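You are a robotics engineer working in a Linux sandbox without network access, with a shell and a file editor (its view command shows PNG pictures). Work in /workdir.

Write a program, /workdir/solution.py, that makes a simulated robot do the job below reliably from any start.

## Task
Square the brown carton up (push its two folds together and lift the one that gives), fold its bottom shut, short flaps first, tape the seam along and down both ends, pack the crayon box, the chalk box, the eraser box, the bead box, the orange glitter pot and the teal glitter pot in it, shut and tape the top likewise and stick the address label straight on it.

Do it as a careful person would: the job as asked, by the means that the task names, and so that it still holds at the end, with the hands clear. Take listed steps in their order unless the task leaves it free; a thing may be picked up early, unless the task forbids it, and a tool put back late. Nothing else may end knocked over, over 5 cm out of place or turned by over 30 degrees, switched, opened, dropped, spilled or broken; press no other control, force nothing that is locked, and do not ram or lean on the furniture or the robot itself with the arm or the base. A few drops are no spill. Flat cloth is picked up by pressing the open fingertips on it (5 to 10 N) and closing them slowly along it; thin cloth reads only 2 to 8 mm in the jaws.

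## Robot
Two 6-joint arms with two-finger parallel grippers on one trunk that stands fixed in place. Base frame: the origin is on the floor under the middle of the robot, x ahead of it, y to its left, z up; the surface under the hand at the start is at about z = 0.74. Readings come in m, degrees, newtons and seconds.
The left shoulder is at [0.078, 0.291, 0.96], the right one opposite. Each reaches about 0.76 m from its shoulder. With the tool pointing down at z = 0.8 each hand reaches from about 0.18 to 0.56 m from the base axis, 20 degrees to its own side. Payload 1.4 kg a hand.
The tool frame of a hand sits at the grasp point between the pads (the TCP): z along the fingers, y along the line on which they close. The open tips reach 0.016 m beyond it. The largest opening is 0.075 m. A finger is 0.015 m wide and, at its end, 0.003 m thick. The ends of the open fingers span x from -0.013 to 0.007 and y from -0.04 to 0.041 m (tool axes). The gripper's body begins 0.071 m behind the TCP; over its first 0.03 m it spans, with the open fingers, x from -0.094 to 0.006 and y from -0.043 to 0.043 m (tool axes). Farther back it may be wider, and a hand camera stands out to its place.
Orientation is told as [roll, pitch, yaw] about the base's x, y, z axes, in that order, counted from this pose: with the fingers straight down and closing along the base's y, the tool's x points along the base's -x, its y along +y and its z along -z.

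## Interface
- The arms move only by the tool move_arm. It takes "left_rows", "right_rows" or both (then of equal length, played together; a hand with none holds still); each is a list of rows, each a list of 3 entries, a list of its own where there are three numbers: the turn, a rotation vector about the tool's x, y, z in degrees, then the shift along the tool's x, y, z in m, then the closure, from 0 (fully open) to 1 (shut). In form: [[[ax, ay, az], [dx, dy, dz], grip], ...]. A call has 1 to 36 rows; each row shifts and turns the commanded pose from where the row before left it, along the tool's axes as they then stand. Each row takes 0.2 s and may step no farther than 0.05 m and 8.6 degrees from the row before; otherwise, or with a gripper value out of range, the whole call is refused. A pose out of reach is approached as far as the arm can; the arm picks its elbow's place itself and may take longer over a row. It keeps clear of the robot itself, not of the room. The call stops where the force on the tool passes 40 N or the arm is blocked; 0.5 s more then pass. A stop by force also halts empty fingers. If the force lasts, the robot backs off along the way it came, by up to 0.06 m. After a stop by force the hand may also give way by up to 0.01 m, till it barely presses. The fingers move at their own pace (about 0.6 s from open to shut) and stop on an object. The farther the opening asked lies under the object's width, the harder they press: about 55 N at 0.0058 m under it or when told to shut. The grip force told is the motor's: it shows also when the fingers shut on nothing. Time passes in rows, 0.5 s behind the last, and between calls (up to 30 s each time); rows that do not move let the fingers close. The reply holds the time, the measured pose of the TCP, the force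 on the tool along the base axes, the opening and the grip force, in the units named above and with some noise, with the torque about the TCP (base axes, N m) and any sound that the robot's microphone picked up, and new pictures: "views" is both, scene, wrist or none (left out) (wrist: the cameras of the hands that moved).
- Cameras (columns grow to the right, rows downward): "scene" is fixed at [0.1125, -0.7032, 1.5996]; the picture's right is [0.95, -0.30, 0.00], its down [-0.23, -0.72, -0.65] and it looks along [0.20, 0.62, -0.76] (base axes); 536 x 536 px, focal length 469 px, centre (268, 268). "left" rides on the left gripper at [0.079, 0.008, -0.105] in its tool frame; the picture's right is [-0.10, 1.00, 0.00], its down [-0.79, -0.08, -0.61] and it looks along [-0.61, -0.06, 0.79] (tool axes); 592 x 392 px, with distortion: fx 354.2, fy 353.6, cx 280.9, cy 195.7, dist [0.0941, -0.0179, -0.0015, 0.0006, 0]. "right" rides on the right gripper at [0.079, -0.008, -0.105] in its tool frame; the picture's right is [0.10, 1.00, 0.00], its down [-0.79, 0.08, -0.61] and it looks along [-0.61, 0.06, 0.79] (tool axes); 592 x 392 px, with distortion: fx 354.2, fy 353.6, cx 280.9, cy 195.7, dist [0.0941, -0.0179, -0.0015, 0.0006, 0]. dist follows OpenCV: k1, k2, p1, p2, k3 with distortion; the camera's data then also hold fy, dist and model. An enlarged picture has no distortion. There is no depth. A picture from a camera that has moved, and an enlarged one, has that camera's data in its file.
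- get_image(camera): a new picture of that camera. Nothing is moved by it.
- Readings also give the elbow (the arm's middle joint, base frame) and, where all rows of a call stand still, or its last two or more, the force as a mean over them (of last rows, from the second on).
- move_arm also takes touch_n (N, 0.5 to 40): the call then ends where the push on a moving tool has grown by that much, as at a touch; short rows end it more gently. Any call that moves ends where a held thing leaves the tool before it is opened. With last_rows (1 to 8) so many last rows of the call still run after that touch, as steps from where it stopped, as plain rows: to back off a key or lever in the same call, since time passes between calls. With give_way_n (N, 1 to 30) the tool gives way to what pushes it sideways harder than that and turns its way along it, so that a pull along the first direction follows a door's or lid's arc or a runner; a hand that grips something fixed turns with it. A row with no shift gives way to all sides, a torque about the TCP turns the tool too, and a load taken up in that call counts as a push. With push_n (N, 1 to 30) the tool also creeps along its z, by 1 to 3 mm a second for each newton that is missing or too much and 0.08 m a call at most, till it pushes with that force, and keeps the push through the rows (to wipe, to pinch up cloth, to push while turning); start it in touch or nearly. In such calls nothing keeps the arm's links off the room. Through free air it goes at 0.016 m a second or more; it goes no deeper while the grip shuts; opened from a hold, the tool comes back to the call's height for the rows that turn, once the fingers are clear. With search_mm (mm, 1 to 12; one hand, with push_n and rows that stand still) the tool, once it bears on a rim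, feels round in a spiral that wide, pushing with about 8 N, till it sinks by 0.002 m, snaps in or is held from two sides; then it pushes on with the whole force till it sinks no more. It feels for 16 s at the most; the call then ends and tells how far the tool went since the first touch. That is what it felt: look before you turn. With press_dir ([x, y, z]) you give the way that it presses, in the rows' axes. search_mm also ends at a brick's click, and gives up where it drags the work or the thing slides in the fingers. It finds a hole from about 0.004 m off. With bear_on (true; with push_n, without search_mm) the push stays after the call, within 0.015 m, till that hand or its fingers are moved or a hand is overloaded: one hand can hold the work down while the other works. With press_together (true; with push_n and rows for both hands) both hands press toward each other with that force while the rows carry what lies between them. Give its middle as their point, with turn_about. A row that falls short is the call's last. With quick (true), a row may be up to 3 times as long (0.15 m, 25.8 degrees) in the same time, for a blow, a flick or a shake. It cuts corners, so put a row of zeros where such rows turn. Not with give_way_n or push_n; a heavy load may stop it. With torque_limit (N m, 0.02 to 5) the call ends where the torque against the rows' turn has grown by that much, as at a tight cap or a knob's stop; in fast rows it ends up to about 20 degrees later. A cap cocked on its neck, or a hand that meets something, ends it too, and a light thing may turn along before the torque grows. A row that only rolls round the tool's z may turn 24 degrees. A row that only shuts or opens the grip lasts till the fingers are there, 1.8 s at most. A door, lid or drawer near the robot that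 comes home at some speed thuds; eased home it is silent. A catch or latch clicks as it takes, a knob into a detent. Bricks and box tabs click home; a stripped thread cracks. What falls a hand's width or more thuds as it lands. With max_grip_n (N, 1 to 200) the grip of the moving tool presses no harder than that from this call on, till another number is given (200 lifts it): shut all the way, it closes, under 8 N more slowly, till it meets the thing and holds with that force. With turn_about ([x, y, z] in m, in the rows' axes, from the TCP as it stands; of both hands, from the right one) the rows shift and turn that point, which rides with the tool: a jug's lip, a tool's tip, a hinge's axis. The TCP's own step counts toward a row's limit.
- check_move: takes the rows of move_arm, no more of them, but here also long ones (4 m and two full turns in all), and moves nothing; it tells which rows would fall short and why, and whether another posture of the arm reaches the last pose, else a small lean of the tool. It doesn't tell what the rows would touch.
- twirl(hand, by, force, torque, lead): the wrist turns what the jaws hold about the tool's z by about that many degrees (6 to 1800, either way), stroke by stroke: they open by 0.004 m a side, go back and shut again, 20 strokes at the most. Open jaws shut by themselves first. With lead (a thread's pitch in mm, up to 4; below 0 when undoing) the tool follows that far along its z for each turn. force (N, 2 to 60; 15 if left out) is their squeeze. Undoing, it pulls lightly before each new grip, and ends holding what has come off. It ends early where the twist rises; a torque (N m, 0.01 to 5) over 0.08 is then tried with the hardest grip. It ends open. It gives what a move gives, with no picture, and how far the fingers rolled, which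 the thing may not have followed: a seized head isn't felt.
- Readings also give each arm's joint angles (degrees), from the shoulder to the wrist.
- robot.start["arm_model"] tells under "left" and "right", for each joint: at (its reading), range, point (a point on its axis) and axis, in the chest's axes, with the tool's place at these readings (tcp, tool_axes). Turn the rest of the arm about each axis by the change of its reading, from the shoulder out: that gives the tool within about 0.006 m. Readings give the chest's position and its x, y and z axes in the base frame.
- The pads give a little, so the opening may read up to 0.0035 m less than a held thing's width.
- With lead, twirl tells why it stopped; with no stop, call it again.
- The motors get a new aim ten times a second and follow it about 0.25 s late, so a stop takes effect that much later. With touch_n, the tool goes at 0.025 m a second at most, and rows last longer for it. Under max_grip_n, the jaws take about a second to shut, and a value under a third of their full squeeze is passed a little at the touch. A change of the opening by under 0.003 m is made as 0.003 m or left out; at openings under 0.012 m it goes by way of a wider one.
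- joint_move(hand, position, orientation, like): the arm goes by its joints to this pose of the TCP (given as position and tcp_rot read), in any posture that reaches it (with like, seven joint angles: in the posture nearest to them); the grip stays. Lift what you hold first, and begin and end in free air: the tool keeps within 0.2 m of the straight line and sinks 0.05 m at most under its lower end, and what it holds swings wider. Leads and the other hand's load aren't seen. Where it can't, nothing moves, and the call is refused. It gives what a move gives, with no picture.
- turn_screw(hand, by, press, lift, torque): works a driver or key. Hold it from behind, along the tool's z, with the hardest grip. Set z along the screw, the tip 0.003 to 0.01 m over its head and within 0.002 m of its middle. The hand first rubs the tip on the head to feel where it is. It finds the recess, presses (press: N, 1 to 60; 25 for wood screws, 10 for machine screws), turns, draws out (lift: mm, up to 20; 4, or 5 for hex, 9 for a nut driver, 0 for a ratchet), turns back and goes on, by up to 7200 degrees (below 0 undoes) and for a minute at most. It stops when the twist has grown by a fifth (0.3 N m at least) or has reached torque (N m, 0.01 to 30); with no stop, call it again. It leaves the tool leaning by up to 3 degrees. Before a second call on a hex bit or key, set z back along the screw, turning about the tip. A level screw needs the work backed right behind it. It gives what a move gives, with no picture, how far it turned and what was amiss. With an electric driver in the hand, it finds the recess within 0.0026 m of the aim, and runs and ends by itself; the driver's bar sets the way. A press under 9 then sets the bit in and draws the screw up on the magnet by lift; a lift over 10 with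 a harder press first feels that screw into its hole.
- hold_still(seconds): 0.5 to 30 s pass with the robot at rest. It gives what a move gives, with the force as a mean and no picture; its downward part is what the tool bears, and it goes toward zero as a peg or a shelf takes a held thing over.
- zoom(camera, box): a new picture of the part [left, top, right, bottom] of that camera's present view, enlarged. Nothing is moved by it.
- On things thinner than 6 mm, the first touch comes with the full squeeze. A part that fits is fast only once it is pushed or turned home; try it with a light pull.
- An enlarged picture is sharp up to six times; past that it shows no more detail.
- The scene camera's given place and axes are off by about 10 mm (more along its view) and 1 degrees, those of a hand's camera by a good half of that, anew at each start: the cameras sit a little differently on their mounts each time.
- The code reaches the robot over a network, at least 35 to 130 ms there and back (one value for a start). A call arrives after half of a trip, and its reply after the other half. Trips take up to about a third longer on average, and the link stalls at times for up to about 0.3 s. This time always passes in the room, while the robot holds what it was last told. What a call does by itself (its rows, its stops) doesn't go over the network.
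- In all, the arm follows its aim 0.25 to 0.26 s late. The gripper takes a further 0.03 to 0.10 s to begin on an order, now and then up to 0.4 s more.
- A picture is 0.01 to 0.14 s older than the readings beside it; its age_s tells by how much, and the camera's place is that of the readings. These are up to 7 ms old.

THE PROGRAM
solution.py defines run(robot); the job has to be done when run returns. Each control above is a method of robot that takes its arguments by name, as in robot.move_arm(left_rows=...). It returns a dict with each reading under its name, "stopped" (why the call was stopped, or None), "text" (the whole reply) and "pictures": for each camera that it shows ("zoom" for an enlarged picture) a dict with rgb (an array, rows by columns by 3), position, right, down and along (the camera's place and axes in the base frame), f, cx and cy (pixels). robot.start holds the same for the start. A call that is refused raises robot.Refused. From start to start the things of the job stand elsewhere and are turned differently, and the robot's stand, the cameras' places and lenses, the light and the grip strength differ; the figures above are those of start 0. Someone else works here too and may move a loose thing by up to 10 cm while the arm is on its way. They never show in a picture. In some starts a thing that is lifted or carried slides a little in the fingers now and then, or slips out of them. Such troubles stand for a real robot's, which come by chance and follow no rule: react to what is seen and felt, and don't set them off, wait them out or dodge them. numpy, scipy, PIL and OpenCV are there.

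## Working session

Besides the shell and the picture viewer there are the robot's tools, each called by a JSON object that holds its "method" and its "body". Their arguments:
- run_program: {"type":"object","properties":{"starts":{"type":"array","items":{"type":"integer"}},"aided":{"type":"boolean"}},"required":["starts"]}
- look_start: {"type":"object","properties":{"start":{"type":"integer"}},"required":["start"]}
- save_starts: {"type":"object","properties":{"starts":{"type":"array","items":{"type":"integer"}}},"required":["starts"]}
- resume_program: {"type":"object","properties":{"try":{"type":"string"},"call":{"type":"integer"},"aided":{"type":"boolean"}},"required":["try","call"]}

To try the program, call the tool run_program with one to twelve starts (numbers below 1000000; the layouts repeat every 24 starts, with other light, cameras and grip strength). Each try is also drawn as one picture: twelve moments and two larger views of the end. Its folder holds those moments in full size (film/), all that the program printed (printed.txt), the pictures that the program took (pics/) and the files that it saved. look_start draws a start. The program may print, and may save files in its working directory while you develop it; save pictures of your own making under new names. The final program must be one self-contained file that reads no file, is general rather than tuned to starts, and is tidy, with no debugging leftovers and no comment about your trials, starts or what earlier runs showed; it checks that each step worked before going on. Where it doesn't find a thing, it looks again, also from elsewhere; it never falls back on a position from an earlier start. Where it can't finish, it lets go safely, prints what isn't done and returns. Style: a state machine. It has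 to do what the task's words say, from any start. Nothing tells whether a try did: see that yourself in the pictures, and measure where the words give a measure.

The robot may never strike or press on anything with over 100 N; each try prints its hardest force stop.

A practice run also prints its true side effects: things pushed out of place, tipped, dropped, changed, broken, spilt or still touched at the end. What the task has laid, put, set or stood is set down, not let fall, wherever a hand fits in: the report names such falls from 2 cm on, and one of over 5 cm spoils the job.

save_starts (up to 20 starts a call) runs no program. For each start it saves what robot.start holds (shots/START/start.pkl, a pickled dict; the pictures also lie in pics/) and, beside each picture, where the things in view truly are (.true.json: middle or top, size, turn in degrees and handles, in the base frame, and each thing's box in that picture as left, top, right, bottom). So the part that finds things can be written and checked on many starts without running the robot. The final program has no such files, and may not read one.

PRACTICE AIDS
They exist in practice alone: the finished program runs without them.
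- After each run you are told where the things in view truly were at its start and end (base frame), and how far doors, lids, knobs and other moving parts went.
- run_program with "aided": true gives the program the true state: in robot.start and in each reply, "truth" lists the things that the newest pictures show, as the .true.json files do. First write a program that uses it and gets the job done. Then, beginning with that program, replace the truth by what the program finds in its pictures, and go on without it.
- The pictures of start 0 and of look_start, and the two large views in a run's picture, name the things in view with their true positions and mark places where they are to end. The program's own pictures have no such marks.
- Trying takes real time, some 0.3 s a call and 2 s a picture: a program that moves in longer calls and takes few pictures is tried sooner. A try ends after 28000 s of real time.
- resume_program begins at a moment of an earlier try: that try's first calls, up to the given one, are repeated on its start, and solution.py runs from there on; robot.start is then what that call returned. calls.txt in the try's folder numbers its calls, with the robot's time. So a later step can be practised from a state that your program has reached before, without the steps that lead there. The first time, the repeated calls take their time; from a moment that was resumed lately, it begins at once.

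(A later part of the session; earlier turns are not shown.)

{"method": "resume_program", "body": {"try": "129_start33", "call": 135, "aided": true}}

```text
start 33: the program ran to its end; ended at 331 s after 44 calls; force stops 0; side effects: none; picture: runs/130_start33/film.png
truly, at the start (base frame, m): brown carton middle [0.471, 0.166, 0.742], turned -114.0 degrees; crayon box middle [0.312, 0.285, 0.75], turned -48.0 degrees; brown carton inside top [0.435, 0.182, 0.818], turned -114.0 degrees; chalk box middle [0.359, 0.392, 0.752], turned 163.0 degrees; eraser box middle [0.479, 0.35, 0.754], turned -1.0 degrees; bead box middle [0.451, 0.453, 0.755], turned 99.0 degrees; orange glitter pot middle [0.652, 0.13, 0.761], turned -167.0 degrees; teal glitter pot middle [0.654, 0.313, 0.761], turned -139.0 degrees; address label middle [0.345, -0.392, 0.815], turned -108.0 degrees; brown carton back bottom flap middle [0.335, 0.062, 0.751], turned to 0.0 degrees (shut 90.0, open 0.0); brown carton back wall middle [0.411, 0.029, 0.751], turned to 178.0 degrees (shut 90.0, open 0.0); brown carton front bottom flap middle [0.395, 0.2, 0.742], turned to 0.0 degrees (shut 90.0, open 0.0); brown carton back top flap middle [0.488, -0.005, 0.751], turned to 0.0 degrees (shut 90.0, open 0.0); brown carton left bottom flap middle [0.41, 0.226, 0.748], turned to 0.0 degrees (shut 90.0, open 0.0); brown carton left wall middle [0.483, 0.194, 0.748], turned to 2.0 degrees (shut 90.0, open 0.0); brown carton front top flap middle [0.548, 0.132, 0.742], turned to 0.0 degrees (shut 90.0, open 0.0)
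truly, at the end (base frame, m): brown carton middle [0.452, 0.065, 0.838], turned -26.0 degrees; crayon box middle [0.312, 0.285, 0.75], turned -48.0 degrees; brown carton inside top [0.469, 0.101, 0.761], turned -26.0 degrees; chalk box middle [0.359, 0.392, 0.752], turned 163.0 degrees; eraser box middle [0.528, 0.378, 0.754], turned -21.0 degrees; bead box middle [0.451, 0.453, 0.755], turned 99.0 degrees; orange glitter pot middle [0.652, 0.13, 0.761], turned -167.0 degrees; teal glitter pot middle [0.654, 0.313, 0.761], turned -139.0 degrees; address label middle [0.345, -0.392, 0.815], turned -108.0 degrees; red tape gun middle [0.29, -0.557, 0.769], turned 19.0 degrees; label feeder middle [0.37, -0.4, 0.777], turned -108.0 degrees
truly, parts that move: brown carton back bottom flap turns from 90 (shut) to 0 (open) degrees: 0 at the start, -6.5 to 0 on the way, -1.1 at the end; brown carton back wall turns from 90 (shut) to 0 (open) degrees: 178 at the start, 71.8 to 178 on the way, 141.9 at the end; brown carton front bottom flap turns from 90 (shut) to 0 (open) degrees: 0 at the start, -1.1 to 0.1 on the way, -1.1 at the end; brown carton back top flap turns from 90 (shut) to 0 (open) degrees: 0 at the start, 0 to 0 on the way, 0 at the end; brown carton left bottom flap turns from 90 (shut) to 0 (open) degrees: 0 at the start, 0 to 0 on the way, -0 at the end; brown carton left wall turns from 90 (shut) to 0 (open) degrees: 2 at the start, 2 to 108.2 on the way, 38.1 at the end; brown carton front top flap turns from 90 (shut) to 0 (open) degrees: 0 at the start, 0 to 1.3 on the way, 1.3 at the end; brown carton left top flap turns from 90 (shut) to 0 (open) degrees: 0 at the start, 0 to 0.6 on the way, 0.6 at the end
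stand_up: the left arm cannot reach
stand_up: the flap is not between the jaws
state stand_up todo 11
```

```bash
cd /workdir; W=230 dev/r.sh 130_start33 | head -50; dev/m.sh 130_start33 4 0.6 's01[45]*'
```

```text
== square #135 t211 wall 0
   #138 flat (443,99) -113.1
#143 t229 pressed 367.7 l (514,262,741) e(-2,-7,-1) r(-1,0,0) f(-7,-15,2) w0 F20 L(-10,9,-10) | r (369,-76,743) e(0,-2,0) r(-1,0,0) f(7,17,-4) w10 F21 L(13,-9,1)
#144 t230 lifted 368.0 l (513,262,741) e(-2,-7,-2) r(-1,0,0) f(-7,-15,2) w0 F20 L(-10,9,-10) | r (368,-75,762) e(-2,-3,-8) r(0,0,0) f(5,16,0) w10 F19 L(-10,-9,10)
#145 t231 lifted 366.7 l (513,262,741) e(-2,-7,-2) r(-1,0,0) f(-7,-15,2) w0 F21 L(-10,9,-10) | r (368,-73,775) e(-2,-2,-6) r(1,0,0) f(5,16,0) w10 F20 L(-10,-9,10)
#146 t232 lifted 363.6 l (513,263,741) e(-2,-7,-2) r(-1,0,0) f(-7,-15,2) w0 F20 L(-10,9,-10) | r (371,-68,791) e(-1,0,-1) r(1,0,0) f(6,16,-1) w10 F20 L(-10,-9,10)
#148 at 105 l (479,206,744) e(-11,-4,-10) r2 f(0,-2,3) w0 | r (419,43,890) e(0,0,0) r0 f(1,3,-5) w0 T(452,118,818) -27 tilt90 
#151 at 134 l (532,313,836) e(-3,-2,-6) r1 f(-1,2,3) w0 | r (436,91,832) e(-9,-13,-21) r4 f(0,1,-3) w0 T(488,203,812) -24 tilt90 
#153 opened l (533,313,836) e(-3,-2,-6) r1 f(-1,2,3) w0 | r (385,-42,937) e(2,1,-5) r1 f(-2,-4,5) w0 T(487,195,783) -22 tilt90 
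== stand_up #153 t244 wall 38
   #155 carton (481,189,800) -113 th49 (0,8,19,20) o0.98 c1.91 s0.99 | 
  stand (25, 15, -1, 30, -0.02) 2
#161 pinched l (439,171,911) e(-4,-1,-3) r1 f(1,0,-1) w3 T(505,182,829) 27 tilt71  Kb:-6
#163 stood l (8,92,64) e(3,0,4) r1 f(-1,0,2) w3 T(460,-73,874) -50 tilt14 
#165 t287 trouble l (533,-17,937) e(-1,0,3) r(0,0,0) f(-1,1,1) w40 F7 L(-10,14,10) | r (130,-604,934) e(-1,-1,0) r(0,0,0) f(0,0,2) w0 F3 L(10,-9,10)
   #166 trouble T(455,-81,870) -48 tilt9 
TROUBLE stand_up the left arm cannot reach @stand_up:2875>stand:1434>move:1422>move:690>in_joints:387
== stand_up #169 t293 wall 95
   #170 carton (468,48,847) -113 th95 (-6,1,-23,-2) o0.98 c1.67 s1.00 | 
  stand (25, 15, -1, 45, -0.02) 14
#175 pinched l (470,75,979) e(-1,-1,2) r1 f(2,-1,-1) w0 T(488,47,781) 59 tilt89 
#175 t323 trouble l (470,75,979) e(-1,-1,2) r(0,0,0) f(2,-1,-1) w0 F5 L(10,-16,10) | r (129,-605,934) e(-2,-2,0) r(0,0,0) f(0,0,1) w0 F2 L(10,-9,10)
   #176 trouble T(488,47,781) 59 tilt89 
TROUBLE stand_up the flap is not between the jaws @stand_up:2875>stand:1430
== stand_up #179 t331 wall 139
end #179 t331 wall 139 ['square the carton up', 'fold the bottom shut and tape it', 'pack the crayon box', 'pack the chalk box', 'pack the eraser box', 'pack the bead box', 'pack the orange glitter pot', 'pack the teal glitter pot
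ls: cannot access 's*s01[45]**.jpg': No such file or directory
Traceback (most recent call last):
  File "/workdir/dev/mont.py", line 7, in <module>
    w=int(max(i.width for i in ims)*sc);h=int(max(i.height for i in ims)*sc)
          ~~~^^^^^^^^^^^^^^^^^^^^^^
ValueError: max() iterable argument is empty
```

View /workdir/tmp/m.png

```text
The path /workdir/tmp/m.png does not exist. Please provide a valid path.
```

```bash
cd /workdir; cat dev/m.sh; ls runs/130_start33/*.jpg | xargs -n1 basename | tr '\n' ' '; dev/m.sh 130_start33 4 0.6 '01'; W=230 dev/r.sh 129_start33 135 153 | head -20
```

```text
#!/bin/bash
# dev/m.sh RUNDIR cols scale globs... : montage into tmp/m.png
cd /workdir/runs/$1; c=$2; s=$3; shift; shift; shift
f=$(for g in "$@"; do ls s*$g*.jpg; done | sort -u); rm -f /workdir/tmp/m.png; python3 /workdir/dev/mont.py /workdir/tmp/m.png $c $s $f
s0148_at_105.jpg s0151_at_134.jpg s0153_opened.jpg s0155_stand_up0.jpg s0161_pinched.jpg s0163_stood.jpg s0166_trouble.jpg s0170_stand_up0.jpg s0175_pinched.jpg s0176_trouble.jpg    #135 flat (443,99) -113.1
== square #135 t211 wall 208
   #138 flat (443,99) -113.1
#143 t228 pressed 367.6 l (515,261,741) e(-1,-8,-2) r(-1,0,0) f(-7,-14,1) w0 F18 L(-10,9,-10) | r (369,-77,743) e(-1,-2,0) r(-1,0,-1) f(7,17,-5) w10 F20 L(10,-9,10)
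#144 t231 lifted 335.5 l (514,261,741) e(-1,-8,-2) r(-1,0,0) f(-7,-14,0) w0 F17 L(-10,9,-10) | r (392,-33,846) e(19,32,44) r(10,-5,2) f(7,15,-7) w12 F13 L(-10,-9,10)
#146 at 105 l (486,208,746) e(-4,-2,1) r1 f(-1,0,2) w0 | r (415,39,879) e(-4,-4,-11) r1 f(0,1,-3) w0 T(457,123,879) -31 tilt86 
#149 at 134 l (532,314,834) e(-4,-2,-8) r1 f(-1,1,3) w0 | r (438,93,833) e(-7,-12,-19) r4 f(0,1,-3) w0 T(473,154,778) -32 tilt88 
#151 opened l (532,315,835) e(-3,-1,-7) r1 f(0,1,2) w0 | r (385,-42,938) e(2,1,-5) r1 f(-2,-4,5) w0 T(481,173,785) -24 tilt90 
== stand_up #151 t242 wall 240
   #153 carton (479,174,799) -114 th206 (-2,2,16,18) o0.95 c1.88 s0.99 | 
  stand (25, 15, -1, 15, -0.02) -5
#153 t247 trouble l (533,315,836) e(-3,-1,-6) r(0,1,0) f(0,1,2) w0 F4 L(-10,-9,10) | r (131,-602,933) e(0,1,-1) r(0,-1,0) f(-1,0,2) w0 F7 L(10,-9,10)
```

View /workdir/tmp/m.png

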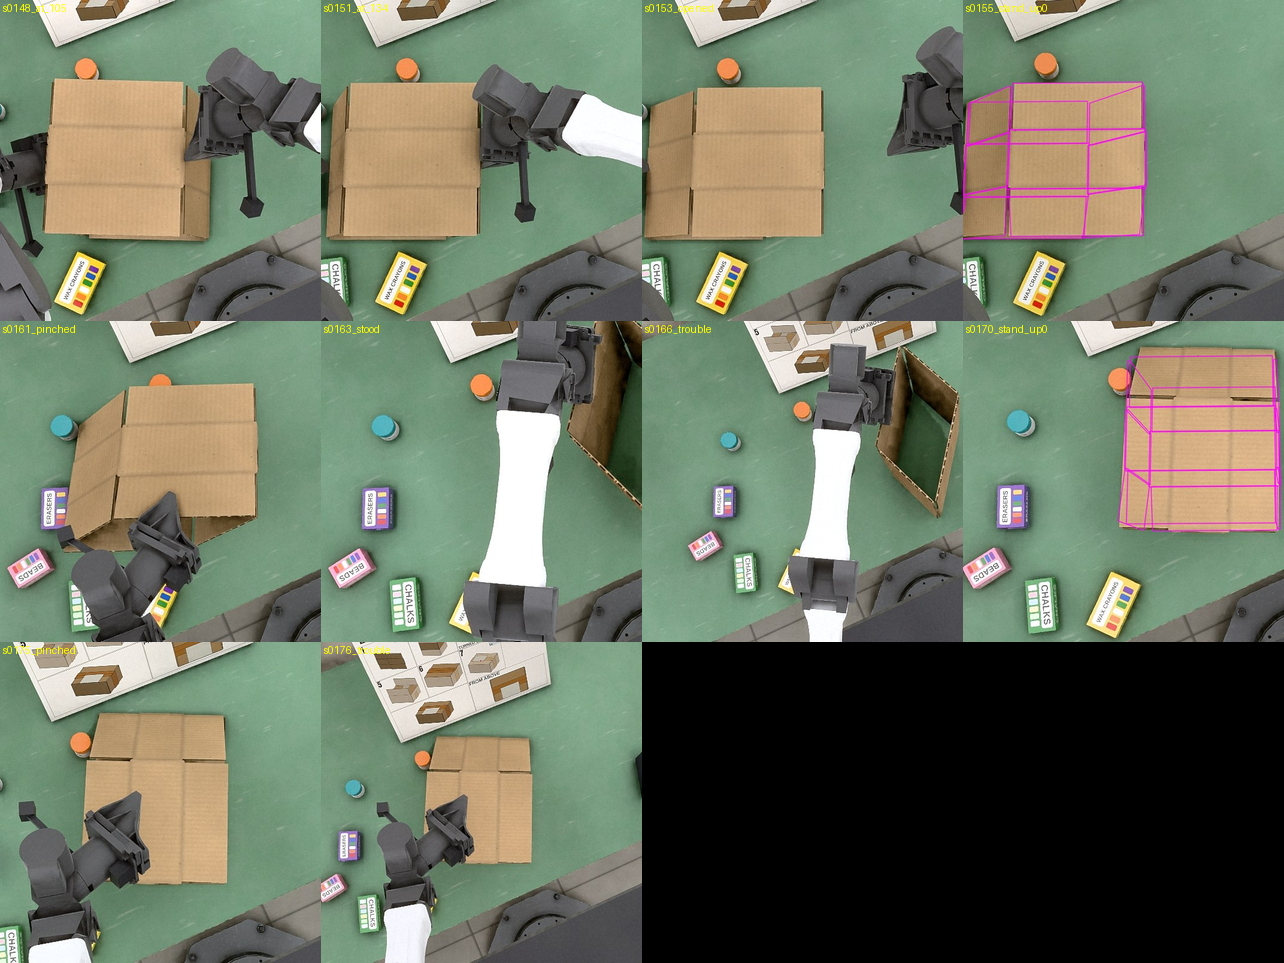

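```bash
cd /workdir; cat > tmp/e.py <<'EOF'
exec(open('dev/ed.py').read())
sub('g1_square','(90, 3), (105, 3))\n    PITCHES','(90, 3), (105, 3), (115, 3), (126, 3))\n    PITCHES')
sub('g1_square','*map(self.backing, (15, 75, 105))','*map(self.backing, (15, 75, 105, 126))')
sub('g1_square','*map(self.leading, (25, 60, 90, 134))','*map(self.leading, (25, 60, 90, 126))')
sub('g1_square','np.interp(corner, (70, 105), (-.18, -.115))','np.interp(corner, (70, 115), (-.18, -.125))')
between('g1_square','    def backing(self, corner):','    def leading','''    def backing(self, corner):
        """The left hand leans so far that the wall has room to hang over it."""
        x, z, lean = (np.interp(corner, (15, 60, 90, 105, 126), column) for column in (
            (.004, .004, .004, .007, .011), (.003, .003, .012, .012, .01), (35, 40, 44, 49, 60)))
        return self.finger("left", self.fold(corner) - x, z, -lean)

''')
sub('g1_square','''self.fold(105) - x, z, lean)
                    for x, z, lean in ((.034, .02, -45), (.074, .06, -35), (.12, .1, -25))]''','''self.fold(126) - x, z, lean) for x, z, lean in ((.03, .03, -52), (.06, .08, -38))]''')
sub('g1_square','self.leading(134).shifted','self.leading(126).shifted')
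sub('g1_square','fold=-.115','fold=-.125')
between('g1_square','''                  speed=.07); dbg("at 105")''','\n\nclass StandingUp','''                  speed=.07); dbg("at 126")
        body.move(FREE, [(pose, FREE) for pose in self.retreat("right")], speed=.1)
        body.move(left=self.retreat("left"), speed=.1)
''')
sub('g1_square','''for skew in range(-60, 61, 15) for along in (-.02, .02)]''','''for skew in range(-60, 61, 15) for along in self.start.local(lying.pose.p)[1] + vec(-.02, .02)]''')
sub('g1_square','''[[self.pose(part, option) for part in (0, .35, .6, .9, 1)] for option in options],
                         body.surroundings, width=.02))''','''[[*(self.pose(part, option) for part in (0, .35, .6, .9, 1)), self.after(option)] for option in options],
                         body.surroundings, width=.02))''')
sub('g1_square','''    def move(self, way, **more):''','''    def after(self, option):
        return self.pose(1, option).shifted(.055 * Z)

    def move(self, way, **more):''')
sub('g1_square','self.move(self.arm.aimed.shifted(.06 * Z), speed=.08)','self.move(self.after(self.option), speed=.08)')
sub('h_job','squaring.lying(65), work._replace(corner=65)','squaring.lying(60), work._replace(corner=60)')
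sub('h_job','[squaring.lying(65), squaring.lying(35, -.16)','[squaring.lying(60), squaring.lying(35, -.16)')
EOF
python3 tmp/e.py; cat src/*.py > tmp/lib.py; sed -n 1,200p dev/dry.py | head -60
```

```text
"""kinematic dry run: python3 dev/dry.py [-v] layouts..."""
import sys,time,traceback
from off import *
import lib
VERB='-v' in sys.argv
LINES=[]
def _log(*a):
    LINES.append(' '.join(map(str,a)))
    if VERB: print(*a)
lib.log=_log
for n in ('seen','tape_views','inside_view','label_view'): setattr(lib,n,lambda *a,**k: None)
LAY=pickle.load(open('/workdir/tmp/layouts.pkl','rb'))
class Refused(Exception): pass
FakeRobot.Refused=Refused; FakeRobot.calls=0
W={}
def src():
    f=[f for f in traceback.extract_stack() if f.filename.endswith('lib.py') and f.name not in ('move','follow','travel','approach','park','bear','settle','step','leave')][-1]; return f.name+':'+f.line[:70]
def play(self,paths,**o):
    job=W['job']; n=max(len(p) for p in paths.values()); W['t']+=.2*n+.6
    for h,path in paths.items():
        a=self.arms[h]; q=np.array([r[0] for r in path])
        skip=W.get('target'); things={k:v for k,v in self.things.items() if k not in('carton',skip) and not(k=='gun' and h=='right')}
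        if 'gun' in self.things and h=='left': things['gun']=self.things['gun']
        m,r=a.balls(q)
        for k,t in things.items():
            d=(distance_to(t,m)-r).min()
            if d<.004 and not(k=='feeder' and job.state=='label' and d>-.004): W['hits'].setdefault((job.end,src(),h,k),[]).append(d)
        rj=room_in_joints(q).min()
        if rj<1: W['hits'].setdefault((job.end,src(),h,'joints'),[]).append(rj/1000)
        d=min((distance_to(b,m[:,4:])-np.minimum(r[4:],.022)).min() for b in (STAND,MAST))
        if d<-.003: W['hits'].setdefault((job.end,src(),h,'stand'),[]).append(d)
        was=a.grip; a.q=a.aim=q[-1]; a.grip=path[-1][1]; a.force=path[-1][2]
        a.width=max(WIDEST*(1-a.grip),W['width'][h])
        if was==1 and a.grip<1: W['width'][h]=0
    g=self.clearance('left',self.left.q[None],[],self.right.q)[0]
    if g<-.003: W['hits'].setdefault((job.end,src(),'arms'),[]).append(g)
    return True
Body.play=play; Body.regain=lambda s,h: None; Body.wait=lambda s,t: None; Body.picture=lambda s,*a,**k: None; Body.look=lambda s,*a,**k: None; Body.overview=lambda s: None
def wrapf(name,pre):
    f=getattr(lib,name)
    def g(*a,**k): pre(*a,**k); return f(*a,**k)
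    setattr(lib,name,g)
wrapf('take_gun',lambda *a: W['width'].update(right=.021))
def prepick(body,name,place,grip): W['width']['left']=section(GOODS[name],grip._replace(skew=0)); W['target']=name
wrapf('pick',prepick)
lib.dbg=lib.arms=lambda *a,**k: None
_stand=StandingUp.stand
def stand(s): s.arm.grip=min(s.arm.grip,.99); W['width'][s.hand]=.003; _log('  stand room',s.hand,round(s.room)); _stand(s); W['width'][s.hand]=0
StandingUp.stand=stand
_lf=Folding.left_flap
def lf(s):
    b=s.body; b.left.grip=min(b.left.grip,.99); W['width']['left']=.003; _lf(s)
Folding.left_flap=lf
def glance(self,guess,hand,**d): self.body.things['carton']=guess; return guess
Eyes.glance=glance
def posture(self,guess): self.body.park(*HANDS); self.body.things['carton']=guess; return guess
Eyes.posture=posture; Eyes.tape_missing=lambda s,c: False; Eyes.in_carton=lambda *a: True; Eyes.label=lambda s,p,slope=0: p
lib.where=lambda e: '@'+' > '.join(f.line[:60] for f in traceback.extract_tb(e.__traceback__)[1:-1]) if isinstance(e,Trouble) else traceback.format_exc(); lib.keep=lib.dump=lambda *a,**k: None
_begin=Taping.begin
def begin(s):
```

```bash
cd /workdir/dev; sed -n 60,200p dry.py
```

```text
def begin(s):
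    Body.heard=property(lambda b:'rip',lambda b,v:None); _begin(s)
Taping.begin=begin
def seek(self,*names):
    self.body.park(*self.body.idle); self.table=W['table']
    for n in names:
        self.note(n,self.places.get(n) or W['places'][n])
    return []
Eyes.seek=seek; Eyes.confirm=lambda s,n,h: True
def flat(self,guess=None):
    f=guess or W['flat']; self.body.things['carton']=moved(FLAT,f); return f
Eyes.flat=flat
def carton(self,guess,**d):
    guess=guess[0]
    self.body.things['carton']=guess; self.body.unblock(panel_corners(guess).reshape(-1,3)); return guess
Eyes.carton=carton
def cal(self):
    for h in HANDS:
        P=calibration_poses(self.body,h,self.flat,11)
        if len(P)<11: _log('!! calibration poses',h,len(P))
    return 'survey'
Job.calibrate=cal
def dry(n,until=None):
    pl,tb,fl=LAY[n]; pl={k:Pose(*v) for k,v in pl.items()}
    if n==19: pl['gun']=level(.42,-.24,TABLE,0)
    if n==23: pl['gun']=level(.47,-.19,TABLE,0)
    if n==16: pl['bead box']=level(.4,.4,TABLE,20)
    job=Job(FakeRobot(n)); del LINES[:]
    W.update(job=job,places=pl,table=tb,flat=Pose(*fl),t=0,hits={},width=dict(left=0,right=0),target=None)
    t0=time.time(); seq=[]; err=''
    try:
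        while job.state and job.state!=until:
            if job.state in ('label','pack','square') and job.state not in seq: pickle.dump(job,open('/workdir/tmp/job%d_%s.pkl'%(n,job.state),'wb'))
            _log('==',job.state); seq.append(job.state); t1=time.time(); job.step()
            if time.time()-t1>12: _log('!! slow',seq[-1],round(time.time()-t1))
    except Exception as e: err=traceback.format_exc()[-400:] if not isinstance(e,Trouble) else str(e)
    c=Counter(seq)
    print('L%d sim %.0fs cpu %.0fs'%(n,W['t'],time.time()-t0),{k:v for k,v in c.items() if k in('make_room','place_flat','pack','return_gun')},err,'TODO',job.todo)
    open('/workdir/tmp/dry%d.txt'%n,'w').write('\n'.join(LINES))
    for l in LINES:
        if l.startswith(('TROUBLE','!!','  slide')): print('     ',l[:400])
    for k,v in W['hits'].items(): print('      HIT',k,round(1000*min(v)))
    return job
if __name__=='__main__':
    for a in sys.argv[1:]:
        if a!='-v': dry(int(a)); sys.stdout.flush()
```

```bash
cd /workdir/dev; cat > sq.py <<'EOF'
from dry import *
for n in map(int,sys.argv[1:]):
    pl,tb,fl=LAY[n]; pl={k:Pose(*v) for k,v in pl.items()}
    job=Job(FakeRobot(n)); b=job.body; W.update(job=job,places=pl,table=tb)
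    for h,a in b.arms.items(): a.q=a.aim=a.angles(PARK[h])
    job.eyes.table=tb
    for k in ('card','feeder'): job.eyes.note(k,pl[k])
    work=work_spot(b.things['card'],job.eyes.on_table); flat=Pose(*fl); del LINES[:]; t=time.time()
    g=squaring_spot(b,flat,work); S=Squaring(b,g); U=StandingUp(b,'left',LEFT,S.lying(60),work._replace(corner=60))
    print(n,'work',ints(1000*work.pose.p[:2]),'flat',ints(1000*flat.p[:2]),round(flat.yaw),'->',ints(1000*g.p[:2]),round(g.yaw),'sq',round(S.room),S.pitch,'up',round(U.room),ints(vec(*U.option)*vec(1,1,1,1,1000)),LINES[-1].count(',')+1,'%.0fs'%(time.time()-t),flush=True)
EOF
(python3 sq.py 0 1 2 3 4 5 6 7 8 9 10 11 > ../tmp/a.txt & python3 sq.py 12 13 14 15 16 17 18 19 20 21 22 23 > ../tmp/b.txt; wait); cat ../tmp/a.txt ../tmp/b.txt
```

```text
0 work (435,-50) flat (399,-28) 14 -> (430,0) -80 sq 18 {'left': 0, 'right': -10} up 19 (35,15,-1,30,-58) 2 2s
1 work (470,-50) flat (506,-30) -26 -> (490,0) -80 sq 18 {'left': 0, 'right': -20} up 12 (25,15,-1,30,-58) 2 2s
2 work (470,-50) flat (368,148) -61 -> (450,120) -80 sq 15 {'left': 0, 'right': -10} up 12 (35,15,-1,30,-58) 3 2s
3 work (470,-50) flat (441,116) -70 -> (441,116) -70 sq 17 {'left': 0, 'right': -20} up 12 (35,15,-1,30,-58) 1 1s
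4 work (470,-50) flat (438,-39) -108 -> (438,-39) -108 sq 16 {'left': -10, 'right': 0} up 12 (25,15,-1,30,-58) 1 1s
5 work (470,-50) flat (438,81) -110 -> (438,81) -110 sq 16 {'left': -20, 'right': 0} up 13 (45,15,-1,45,-18) 1 1s
6 work (470,-50) flat (400,47) -90 -> (430,40) -90 sq 17 {'left': 0, 'right': 0} up 12 (35,15,-1,30,-58) 2 2s
7 work (470,-50) flat (518,38) -87 -> (518,38) -87 sq 12 {'left': 0, 'right': -10} up 11 (25,15,-1,30,-58) 1 1s
8 work (470,-50) flat (498,53) -102 -> (498,53) -102 sq 15 {'left': -20, 'right': 0} up 13 (25,15,-1,45,-18) 1 1s
9 work (470,-50) flat (441,99) -114 -> (441,99) -114 sq 13 {'left': -20, 'right': 0} up 16 (45,15,-1,45,-18) 1 1s
10 work (470,-50) flat (438,-97) -124 -> (430,0) -100 sq 18 {'left': 0, 'right': 0} up 12 (35,15,-1,30,-58) 2 2s
11 work (485,-58) flat (502,-47) -91 -> (502,-47) -91 sq 17 {'left': 0, 'right': -10} up 10 (15,15,-1,45,-18) 1 1s
12 work (470,-50) flat (397,131) -90 -> (450,120) -90 sq 20 {'left': 0, 'right': -10} up 12 (45,15,-1,30,-58) 3 2s
13 work (470,-50) flat (326,2) -94 -> (430,0) -90 sq 17 {'left': 0, 'right': 0} up 12 (35,15,-1,30,-58) 2 2s
14 work (470,-50) flat (449,38) -97 -> (449,38) -97 sq 18 {'left': 0, 'right': 0} up 12 (35,15,-1,30,-58) 1 1s
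15 work (470,-50) flat (513,29) -68 -> (490,40) -80 sq 17 {'left': 0, 'right': -20} up 12 (25,15,-1,30,-58) 2 2s
16 work (470,-50) flat (337,-56) -96 -> (430,0) -100 sq 18 {'left': 0, 'right': 0} up 12 (35,15,-1,30,-58) 2 2s
17 work (510,-70) flat (490,77) -80 -> (490,77) -80 sq 17 {'left': 0, 'right': -20} up 11 (25,15,-1,45,-18) 1 1s
18 work (470,-50) flat (536,140) -8 -> (490,120) -80 sq 17 {'left': 0, 'right': -20} up 12 (25,15,-1,30,-58) 2 2s
19 work (470,-50) flat (284,-12) -102 -> (430,0) -100 sq 18 {'left': 0, 'right': 0} up 12 (35,15,-1,30,-58) 2 2s
20 work (470,-50) flat (444,110) -94 -> (444,110) -94 sq 17 {'left': 0, 'right': 0} up 11 (45,15,-1,30,-58) 1 1s
21 work (470,-50) flat (494,8) -69 -> (490,0) -80 sq 18 {'left': 0, 'right': -20} up 12 (25,15,-1,30,-58) 2 2s
22 work (470,-50) flat (387,-46) -109 -> (430,0) -100 sq 18 {'left': 0, 'right': 0} up 12 (35,15,-1,30,-58) 2 2s
23 work (470,-50) flat (363,53) -117 -> (430,80) -100 sq 14 {'left': 0, 'right': 0} up 11 (45,15,-1,30,-58) 3 2s
```

```bash
cd /workdir; cat > tmp/e.py <<'EOF'
exec(open('dev/ed.py').read())
sub('h_job','block(self.flat_goal, (-.225, -.09, 0), (.225, .09, .06))','block(self.flat_goal, (-.265, -.09, 0), (.225, .11, .06))')
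between('h_job','    def stand_up(self):','    def true_up','''    def stand_up(self):
        body = self.body
        body.park("right")
        tube = self.see_carton(*self.outcomes, spread=.025, shear=14)
        if not 15 < tube.corner < 165:
            return "place_flat"
        if tube.pose.R[2, 2] < .5:
            self.carton = self.work._replace(corner=tube.corner)
            self.outcomes = [self.carton, tube, *toppled(self.carton)]
            max((StandingUp(body, hand, LEFT, tube, self.carton) for hand in HANDS), key=lambda plan: min(plan.room, 3)).stand()
        return "true_up"

''')
sub('h_job','AFTER_TROUBLE = {"square": "stand_up", "fold": "review", "tape": "review", "check_tape": "review", "lean": "review", "pack": "centre"}',
 '''AFTER_TROUBLE = {"square": "stand_up", "true_up": "stand_up", "fold": "review", "tape": "review", "check_tape": "review",
                     "lean": "review", "pack": "centre"}''')
sub('g1_square','''class StandingUp:
''','''def toppled(tube):
    """The open tube when it has fallen on one of its long walls."""
    half = SHORT / 2 * sin(tube.corner) + SKIN
    height = tube.pose.p[2] - TABLE
    return [Carton(tube.pose @ Pose(vec(0, side * (half + height), half - height), rot(X, 90)), corner, OPEN, OPEN)
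            for side, corner in ((1, 180 - tube.corner), (-1, tube.corner))]


class StandingUp:
''')
sub('g7_see','''        return grounded(Carton(pose, np.clip(carton.corner + x[3], 2, 135), tuple(np.clip(carton.upper + x[4:], -40, 100)), carton.lower))''',
'''        corner = np.clip(carton.corner + np.clip(x[3], -55, 55), 2, 178)
        return grounded(Carton(pose, corner, tuple(np.clip(carton.upper + x[4:], -40, 100)), carton.lower))''')
EOF
python3 tmp/e.py; dev/b.sh dev/y4.py 129_start33/135 129_start41/191
```

```text
resume: runs/129_start33/ck_0135_square.pkl at 211.0
resume: runs/129_start41/ck_0191_centre.pkl at 337.9
```

{"method": "resume_program", "body": {"try": "129_start33", "call": 135, "aided": true}}

```text
start 33: the program ran to its end; ended at 481 s after 124 calls; force stops 0; side effects: mailing back bottom is still touched; mailing front bottom is still touched; picture: runs/131_start33/film.png
truly, at the start (base frame, m): brown carton middle [0.471, 0.166, 0.742], turned -114.0 degrees; crayon box middle [0.312, 0.285, 0.75], turned -48.0 degrees; brown carton inside top [0.435, 0.182, 0.818], turned -114.0 degrees; chalk box middle [0.359, 0.392, 0.752], turned 163.0 degrees; eraser box middle [0.479, 0.35, 0.754], turned -1.0 degrees; bead box middle [0.451, 0.453, 0.755], turned 99.0 degrees; orange glitter pot middle [0.652, 0.13, 0.761], turned -167.0 degrees; teal glitter pot middle [0.654, 0.313, 0.761], turned -139.0 degrees; address label middle [0.345, -0.392, 0.815], turned -108.0 degrees; brown carton back bottom flap middle [0.335, 0.062, 0.751], turned to 0.0 degrees (shut 90.0, open 0.0); brown carton back wall middle [0.411, 0.029, 0.751], turned to 178.0 degrees (shut 90.0, open 0.0); brown carton front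 bottom flap middle [0.395, 0.2, 0.742], turned to 0.0 degrees (shut 90.0, open 0.0); brown carton back top flap middle [0.488, -0.005, 0.751], turned to 0.0 degrees (shut 90.0, open 0.0); brown carton left bottom flap middle [0.41, 0.226, 0.748], turned to 0.0 degrees (shut 90.0, open 0.0); brown carton left wall middle [0.483, 0.194, 0.748], turned to 2.0 degrees (shut 90.0, open 0.0); brown carton front top flap middle [0.548, 0.132, 0.742], turned to 0.0 degrees (shut 90.0, open 0.0)
truly, at the end (base frame, m): brown carton middle [0.421, -0.118, 0.861], turned -39.0 degrees; crayon box middle [0.312, 0.285, 0.75], turned -48.0 degrees; brown carton inside top [0.47, -0.058, 0.901], turned -39.0 degrees; chalk box middle [0.359, 0.392, 0.752], turned 163.0 degrees; eraser box middle [0.528, 0.378, 0.754], turned -21.0 degrees; bead box middle [0.451, 0.453, 0.755], turned 99.0 degrees; orange glitter pot middle [0.652, 0.13, 0.761], turned -167.0 degrees; teal glitter pot middle [0.654, 0.313, 0.761], turned -139.0 degrees; address label middle [0.345, -0.392, 0.815], turned -108.0 degrees; brown carton left bottom flap middle [0.418, -0.017, 0.903], turned to 90.0 degrees (shut 90.0, open 0.0); brown carton right bottom flap middle [0.525, -0.102, 0.903], turned to 90.0 degrees (shut 90.0, open 0.0); brown carton left wall middle [0.389, 0.008, 0.861], turned to 88.3 degrees (shut 90.0, open 0.0); brown carton front bottom flap middle [0.445, -0.088, 0.907], turned to 90.3 degrees (shut 90.0, open 0.0); brown carton back bottom flap middle [0.498, -0.031, 0.907], turned to 90.3 degrees (shut 90.0, open 0.0); brown carton right wall middle [0.554, -0.127, 0.861], turned to 88.3 degrees (shut 90.0, open 0.0); brown carton back wall middle [0.522, -0.001, 0.861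], turned to 91.7 degrees (shut 90.0, open 0.0)
truly, parts that move: brown carton back bottom flap turns from 90 (shut) to 0 (open) degrees: 0 at the start, -5.6 to 90.3 on the way, 90.3 at the end; brown carton back wall turns from 90 (shut) to 0 (open) degrees: 178 at the start, 50.4 to 178 on the way, 91.7 at the end; brown carton front bottom flap turns from 90 (shut) to 0 (open) degrees: 0 at the start, -1.5 to 90.3 on the way, 90.3 at the end; brown carton back top flap turns from 90 (shut) to 0 (open) degrees: 0 at the start, -0.5 to 3 on the way, 3 at the end; brown carton left bottom flap turns from 90 (shut) to 0 (open) degrees: 0 at the start, -0.1 to 104.2 on the way, 90 at the end; brown carton left wall turns from 90 (shut) to 0 (open) degrees: 2 at the start, 2 to 129.6 on the way, 88.3 at the end; brown carton front top flap turns from 90 (shut) to 0 (open) degrees: 0 at the start, 0 to 0.2 on the way, 0.1 at the end; brown carton left top flap turns from 90 (shut) to 0 (open) degrees: 0 at the start, 0 to 0 on the way, -0 at the end
state tape todo 10
```

```bash
cd /workdir; W=200 dev/r.sh 131_start33 146 | grep -v bear | head -50
```

```text
#146 t233 lifted 362.8 l (515,265,741) e(0,-4,-1) r(0,0,0) f(-7,-15,1) w0 F20 L(-10,9,-10) | r (373,-65,795) e(1,3,3) r(2,-1,0) f(6,16,-2) w10 F20 L(-10,-9,10)
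#148 at 126 l (492,220,750) e(-5,-6,-2) r1 f(-2,1,4) w0 | r (446,103,869) e(3,4,3) r2 f(0,2,-5) w0 T(475,154,812) -25 tilt90 
#151 opened l (515,264,815) e(-1,-6,-7) r1 f(0,1,-1) w0 | r (379,-47,953) e(-1,2,-4) r0 f(-2,-4,5) w0 T(443,85,811) -15 tilt89 
== stand_up #151 t243 wall 34
   #153 carton (444,90,814) -114 th69 (-1,1,18,-16) o0.98 c1.91 s1.00 | 
  stand (35, 15, -1, 45, np.float64(-0.0071189582107562925)) 11
#157 pinched l (450,64,962) e(-1,-1,0) r0 f(1,-1,-1) w3 T(487,68,859) 49 tilt60  Kb:-5
#159 stood l (7,95,60) e(2,1,1) r0 f(1,0,-1) w3 T(462,-61,875) -46 tilt14 
== true_up #162 t282 wall 84
   #163 carton (470,-56,861) -35 th68 (0,2,2,-1) o0.90 c1.73 s0.96 | 
  hold right F (0.0, -32, 1) (12,19,18,17,15,19,22,19,15,28,8,24,30)
  hold left L (-0.05, 56, -1) (39,22,19,18,18,15,10,15,18,18,4,18,14)
#174 both l (-26,72,105) e(1,1,2) r1 f(5,1,-3) w3 | r (103,8,71) e(-5,-7,-16) r3 f(1,-1,4) w3 T(466,-55,862) -42 
#176 squared l (-46,79,105) e(6,-2,7) r2 f(-1,0,0) w3 | r (105,-5,74) e(-1,-12,-9) r2 f(-1,1,0) w3 T(467,-54,867) -39 
#179 trued l (-45,76,132) e(1,-1,-5) r1 f(-7,0,5) w45 | r (70,3,114) e(0,-1,-8) r1 f(-3,-4,6) w45 T(464,-48,861) -40  Rb:22
== crease #180 t326 wall 146
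   #182 carton (465,-45,861) -36 th80 (2,23,1,0) o0.89 c1.72 s1.00 | 
  stance F (0.02, 24, -15) (16,13,16,18,16,17,14)
#193 creased r (-17,52,115) e(-2,-1,-11) r1 f(0,-2,5) w0 T(467,-47,861) -40  Rb:59
== crease #194 t360 wall 181
   #195 carton (468,-45,861) -38 th84 (2,60,1,0) o0.89 c1.68 s1.00 | 
== centre #195 t360 wall 184
== fold #195 t360 wall 184
  stance F (0.01, 18, -15) (21,18,18,18,19,16,16,15)
  stance N (0.015, 12, -5) (27,27,25,23,21,16,17,17)
  hold left L (-0.09, 64, -1) (28,33,35,27,28,14,17)
  hold left R (0.08, -56, 1) (44,48,49,41,31,43,49)
  attitude right (15,18,10,19,21,19,21,19,21,19,21,19,21,19,21,19,20,19,21,19,21) (20,35,-91)
#207 near r (-77,19,55) e(-7,-2,1) r2 f(1,0,-9) w0 T(469,-56,861) -40  Lb:75 Rb:59
   #213 carton (471,-54,861) -38 th90 (79,60,1,-2) o0.83 c1.50 s0.80 |  Lb:75 Rb:58
#215 fork l (-69,78,48) e(4,-2,7) r2 f(5,1,-8) w35 | r (-72,15,42) e(2,-9,-12) r3 f(1,-1,-3) w0 T(470,-60,861) -39  Lb:98 Rb:58
#217 off l (-70,78,47) e(4,-2,6) r2 f(5,1,-8) w35 | r (-116,26,88) e(-1,-5,-8) r2 f(0,1,2) w0 T(470,-60,861) -40  Lb:100
#226 toe l (-69,77,44) e(4,-3,4) r1 f(3,1,-7) w35 | r (-45,41,46) e(4,0,1) r1 f(-2,-1,-4) w0 T(470,-59,861) -39  Lb:104 Rb:104
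#228 foot l (-94,75,92) e(1,-3,1) r1 f(-12,0,6) w35 | r (-47,39,36) e(10,-1,-6) r2 f(-2,1,-6) w0 T(471,-59,861) -39  Lb:101 Rb:112
   #230 carton (472,-57,861) -38 th90 (90,90,1,-1) o0.90 c1.47 s0.98 |  Lb:101 Rb:112
#235 68 l (-93,31,58) e(2,-3,2) r2 f(-2,0,-1) w2 | r (-37,42,121) e(-4,-3,-15) r3 f(1,0,4) w0 T(473,-61,863) -39  Kb:74 Lb:88 Rb:89
#239 t438 above l (420,24,921) e(-1,-1,1) r(-1,0,0) f(-1,1,-2) w2 F5 L(10,9,-10) | r (536,-71,947) e(0,0,-8) r(0,1,0) f(-2,-1,2) w0 F8 L(2,-5,21)
#241 on l (-92,32,58) e(-1,-1,0) r1 f(-1,0,-2) w2 | r (54,22,68) e(-5,-7,3) r1 f(1,2,-6) w0 T(472,-58,861) -39  Kb:76 Lb:88 Rb:89
#243 out l (-107,-21,67) e(1,-3,-5) r1 f(-2,0,-1) w20 | r (55,22,65) e(-5,-7,0) r1 f(1,1,-5) w0 T(472,-58,861) -39  Kb:78 Lb:88 Rb:89
#244 t443 flat l (374,-6,930) e(-1,-1,-4) r(1,0,0) f(-1,1,0) w20 F5 L(-10,9,10) | r (528,-76,912) e(-9,-5,0) r(-1,1,0) f(2,1,-8) w0 F7 L(2,9,-10)
#246 pinned l (-109,-22,69) e(0,-2,-4) r1 f(-2,0,0) w20 | r (55,21,52) e(-4,-7,1) r1 f(1,2,-14) w0 T(473,-57,861) -39  Kb:90 Lb:90 Rb:90
   #250 carton (476,-56,861) -39 th90 (90,90,1,90) o0.92 c1.56 s0.69 |  Kb:90 Lb:90 Rb:90
#252 leaned l (-78,-16,114) e(0,0,-4) r1 f(-8,2,3) w45 | r (57,39,52) e(0,6,1) r2 f(0,-1,-12) w0 T(471,-60,861) -40  Kb:90 Fb:38 Lb:90 Rb:90
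   #256 carton (479,-63,861) -38 th90 (90,90,39,90) o0.80 c1.40 s0.54 |  Kb:90 Fb:38 Lb:90 Rb:90
#258 both l (-54,-2,57) e(8,-11,8) r3 f(0,1,-14) w70 | r (57,39,52) e(0,6,1) r2 f(0,-1,-12) w0 T(471,-59,861) -40  Kb:90 Fb:89 Lb:90 Rb:90
== tape #259 t481 wall 344
end #259 t481 wall 344 ['fold the bottom shut and tape it', 'pack the crayon box', 'pack the chalk box', 'pack the eraser box', 'pack the bead box', 'pack the orange glitter pot', 'pack the teal glitt
```

{"method": "resume_program", "body": {"try": "129_start41", "call": 191, "aided": true}}

```text
start 41: the program ran to its end; ended at 658 s after 170 calls; force stops 0; side effects: none; picture: runs/132_start41/film.png
truly, at the start (base frame, m): brown carton middle [0.477, 0.149, 0.742], turned -80.0 degrees; crayon box middle [0.633, 0.484, 0.75], turned -71.0 degrees; brown carton inside top [0.438, 0.142, 0.818], turned -80.0 degrees; chalk box middle [0.479, 0.43, 0.752], turned 157.0 degrees; eraser box middle [0.731, 0.28, 0.754], turned -61.0 degrees; bead box middle [0.498, 0.554, 0.755], turned 47.0 degrees; orange glitter pot middle [0.759, 0.502, 0.761], turned -142.0 degrees; teal glitter pot middle [0.58, 0.362, 0.761], turned -72.0 degrees; address label middle [0.518, -0.378, 0.815], turned -65.0 degrees; brown carton back bottom flap middle [0.422, -0.014, 0.751], turned to 0.0 degrees (shut 90.0, open 0.0); brown carton right bottom flap middle [0.431, -0.043, 0.744], turned to -0.0 degrees (shut 90.0, open 0.0); brown carton front bottom flap middle [0.395, 0.134, 0.742], turned to 0.0 degrees (shut 90.0, open 0.0); brown carton left bottom flap middle [0.393, 0.164, 0.748], turned to 0.0 degrees (shut 90.0, open 0.0); brown carton back wall middle [0.504, 0.001, 0.751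], turned to 178.0 degrees (shut 90.0, open 0.0); brown carton left wall middle [0.472, 0.178, 0.748], turned to 2.0 degrees (shut 90.0, open 0.0); brown carton back top flap middle [0.587, 0.016, 0.751], turned to 0.0 degrees (shut 90.0, open 0.0)
truly, at the end (base frame, m): brown carton middle [0.473, -0.084, 0.861], turned -69.0 degrees; crayon box middle [0.633, 0.484, 0.75], turned -71.0 degrees; brown carton inside top [0.544, -0.057, 0.901], turned -69.0 degrees; chalk box middle [0.479, 0.43, 0.752], turned 157.0 degrees; eraser box middle [0.731, 0.28, 0.754], turned -61.0 degrees; bead box middle [0.498, 0.554, 0.755], turned 47.0 degrees; orange glitter pot middle [0.759, 0.502, 0.761], turned -142.0 degrees; teal glitter pot middle [0.58, 0.362, 0.761], turned -72.0 degrees; address label middle [0.518, -0.378, 0.815], turned -65.0 degrees; red tape gun middle [0.405, -0.474, 0.769], turned -91.0 degrees
truly, parts that move: brown carton back bottom flap turns from 90 (shut) to 0 (open) degrees: 0 at the start, -5.7 to 90.3 on the way, 50.1 at the end; brown carton right bottom flap turns from 90 (shut) to 0 (open) degrees: -0 at the start, -0.8 to 116.1 on the way, 88.6 at the end; brown carton front bottom flap turns from 90 (shut) to 0 (open) degrees: 0 at the start, -0.6 to 9.4 on the way, 5.9 at the end; brown carton left bottom flap turns from 90 (shut) to 0 (open) degrees: 0 at the start, 0 to 118.2 on the way, 85.2 at the end; brown carton back wall turns from 90 (shut) to 0 (open) degrees: 178 at the start, 49.1 to 178 on the way, 92.3 at the end; brown carton left wall turns from 90 (shut) to 0 (open) degrees: 2 at the start, 2 to 130.9 on the way, 87.7 at the end; brown carton back top flap turns from 90 (shut) to 0 (open) degrees: 0 at the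 start, -0.1 to 3.1 on the way, 0.8 at the end; brown carton left top flap turns from 90 (shut) to 0 (open) degrees: 0 at the start, 0 to 0 on the way, 0 at the end
fold: the left flap does not go down
fold: the last flap does not go down
state review todo 10
```

```bash
cd /workdir; grep -h "stood\|  stand " runs/12[0-9]_*/log.txt runs/11[5-9]_*/log.txt | sed 's/#[0-9]* stood.*T(/   T(/' | cut -c1-70 | paste - - | head -20; W=200 dev/r.sh 132_start41 | grep -v bear | head -36; dev/m.sh 132_start41 4 0.6 '_68' '_on' _out pinned trouble
```

```text
  stand (45, 15, -1, 45, 0.02) 12	#202 t335 stood l (566,-21,976) e(-1,0,30) r(-1,-1,0) f(4,-3,-4) w2 F1
  stand (45, 15, -1, 30, -0.02) 17	#200 t344 stood l (499,-1,969) e(1,-1,34) r(-3,-2,0) f(4,-5,-9) w3 F14
  stand (45, 15, -1, 45, 0.02) 11	#195 t328 stood l (570,-31,973) e(2,-6,35) r(-3,-3,-1) f(3,-2,-4) w3 F
  stand (25, 15, -1, 45, -0.02) 17	#133 t223 stood l (547,-3,948) e(-3,4,10) r(1,0,0) f(4,-3,-2) w3 F9 L(
  stand (45, 15, -1, 45, 0.02) 14	#155 t250 stood l (557,-30,964) e(-9,-7,27) r(-2,0,-1) f(5,-2,-4) w3 F
  stand (45, 15, -1, 45, 0.02) 9	#157 t251 stood l (554,-10,945) e(0,6,11) r(0,-1,0) f(3,-3,-2) w3 F5 L
      T(474,-58,879) -47 tilt12  Kw:110 Lw:70 Rw:70 in (462,-30,916) -	  stand (25, 15, -1, 45, -0.02) 22
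   T(469,-49,875) -44 tilt12  Kw:109 Lw:71 Rw:71 in (457,-25,913) -38.	  stand (15, 15, 1, -45, -0.02) 24
  stand (35, 15, -1, 45, -0.02) 9	   T(462,-80,878) -52 tilt13  Kw:127 Lw:53 Rw:53 in (443,-34,915) -39.
  stand (15, 15, 1, -45, -0.02) 13	   T(457,-49,804) -40 tilt9  Kb:90 Lb:90 Lt:-5 Kw:93 Lw:87 in (456,-47
  stand (25, 15, -1, 15, -0.02) -5	  stand (35, 15, -1, 15, 0.02) 3
  stand (25, 15, -1, 15, 0.02) -2	  stand (25, 15, -1, 45, -0.02) 13
   T(483,-62,876) -45 tilt12  Kw:110 Lw:70 Rw:70 in (470,-36,914) -38.	  stand (15, 15, 1, -45, -0.02) 22
   #354 stood  Kb:90 Lb:90 Lt:-5 Kw:92 Lw:88 in (463,-51,763) 139.0	
== centre #191 t338 wall 0
== fold #191 t338 wall 0
  stance F (0.01, 18, -15) (21,18,18,18,18,15,15,15)
  stance N (0.01, 9, -5) (26,25,23,21,19,15,16,16)
  hold left L (-0.09, 64, -1) (27,34,35,27,28,16,16)
  hold left R (0.08, -56, 1) (43,47,49,44,30,50,46)
  attitude right (14,17,9,18,19,18,19,18,19,18,19,18,19,18,19,18,19,18,19,18,19) (20,35,-91)
#203 near r (-80,8,56) e(-12,-3,2) r4 f(2,2,-9) w0 T(492,-50,861) -40  Lb:71 Rb:58
   #208 carton (492,-51,861) -39 th90 (69,60,1,0) o0.84 c1.51 s0.75 |  Lb:71 Rb:58
#210 fork l (-71,75,51) e(7,1,11) r2 f(6,1,-9) w35 | r (-78,6,45) e(-1,-4,-9) r3 f(2,1,-3) w0 T(499,-55,861) -41  Lb:94 Rb:58
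#212 off l (-72,75,50) e(7,1,10) r2 f(5,1,-9) w35 | r (-119,15,88) e(-1,-3,-8) r2 f(0,1,2) w0 T(499,-56,861) -41  Lb:95
#223 toe l (-71,74,50) e(7,1,9) r2 f(5,0,-8) w35 | r (-53,33,48) e(2,-1,4) r1 f(0,0,-4) w0 T(500,-54,861) -41  Lb:96 Rb:98
#225 foot l (-96,71,93) e(3,-2,1) r1 f(-12,-1,7) w35 | r (-54,34,37) e(8,0,-6) r1 f(-2,1,-6) w0 T(500,-54,861) -41  Lb:102 Rb:109
   #227 carton (499,-53,861) -39 th90 (90,90,1,0) o0.90 c1.46 s0.88 |  Lb:102 Rb:109
  #230 t400 move_arm !! stopped in row 3 (left hand): the held thing left the tool; the commanded pose is now the measured one stopped in row 3 (left hand): the held thing left the tool; the commanded
#233 68 l (-116,50,42) e(-4,-1,-16) r3 f(-2,-1,4) w0 | r (-56,56,127) e(-3,2,-12) r2 f(1,-2,4) w0 T(502,-82,861) -40  Kb:10 Lb:61 Rb:88
#239 t415 above l (446,31,910) e(-4,2,-10) r(1,1,0) f(-1,1,1) w0 F2 L(10,9,-10) | r (559,-68,962) e(-3,1,6) r(0,-1,0) f(2,1,-3) w0 F2 L(-3,15,-9)
#241 on l (-115,50,49) e(-4,-1,-10) r2 f(-1,0,1) w0 | r (28,30,44) e(-10,-18,-20) r6 f(1,2,-2) w0 T(502,-82,861) -40  Kb:10 Lb:61 Rb:93
#243 out l (-130,1,67) e(-1,2,-6) r1 f(-4,-1,1) w20 | r (28,30,43) e(-11,-18,-21) r6 f(1,1,-2) w0 T(502,-82,861) -40  Kb:10 Lb:61 Rb:94
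#244 t420 flat l (403,3,928) e(0,3,-6) r(0,0,0) f(-4,1,1) w20 F6 L(-10,9,-6) | r (545,-77,888) e(-18,-9,-24) r(-3,5,0) f(1,1,-3) w0 F6 L(-6,15,-10)
#246 pinned l (-131,1,67) e(-2,2,-6) r0 f(-4,-1,1) w20 | r (28,27,19) e(-11,-21,-32) r6 f(0,-1,-6) w0 T(503,-81,861) -40  Kb:10 Lb:61 Rb:112
#246 t421 trouble l (403,3,928) e(0,3,-6) r(0,0,0) f(-4,1,1) w20 F5 L(-10,9,-6) | r (541,-78,880) e(-22,-10,-32) r(-3,6,0) f(-1,0,-6) w0 F7 L(-6,15,-9)
   #247 trouble T(503,-81,861) -40  Kb:10 Lb:61 Rb:112
TROUBLE fold the left flap does not go down @fold:2918>left_flap:1672
== review #254 t441 wall 132
   #263 carton (513,-84,861) -39 th88 (62,85,2,9) o0.94 c1.58 s2.79 |  Kb:10 Lb:61 Rb:88
== centre #263 t462 wall 155
  attitudes (20,20,19) (17,-94,-31) (17,-94,-31)
  attitudes (23,25,27) (48,82,-31) (48,82,-31)
  slide 3 of 3 (20,80,-15,20,-80,-15) (130,130,131)
#270 t488 clamp l (575,-35,839) e(-3,-1,-7) r(0,1,0) f(-4,-7,1) w0 F10 L(-10,15,-17) | r (480,-160,848) e(1,-1,2) r(0,0,-1) f(7,9,-2) w0 F11 L(10,-9,-10)
#271 t489 clamp l (576,-35,839) e(-3,-1,-8) r(0,1,0) f(-4,-7,1) w0 F11 L(-10,15,-17) | r (481,-160,848) e(2,-1,2) r(0,0,-1) f(7,8,-2) w0 F13 L(10,-9,-10)
#272 t490 clamp l (559,-25,839) e(-5,-4,-7) r(0,1,-1) f(-5,-4,3) w0 F13 L(-10,15,-17) | r (469,-154,838) e(3,-8,-8) r(-1,1,-1) f(8,11,-1) w0 F9 L(-10,9,-10)
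#273 t491 clamp l (546,-10,839) e(-4,-3,-7) r(0,1,-1) f(-5,-5,2) w0 F13 L(-10,15,-17) | r (454,-138,843) e(2,-5,-3) r(0,1,-1) f(8,11,-1) w0 F9 L(-10,9,-10)
   #275 carton (486,-67,861) -32 th88 (67,94,0,9) o0.94 c1.68 s1.00 |  Kb:10 Lb:61 Rb:88
== centre #275 t493 wall 186
```

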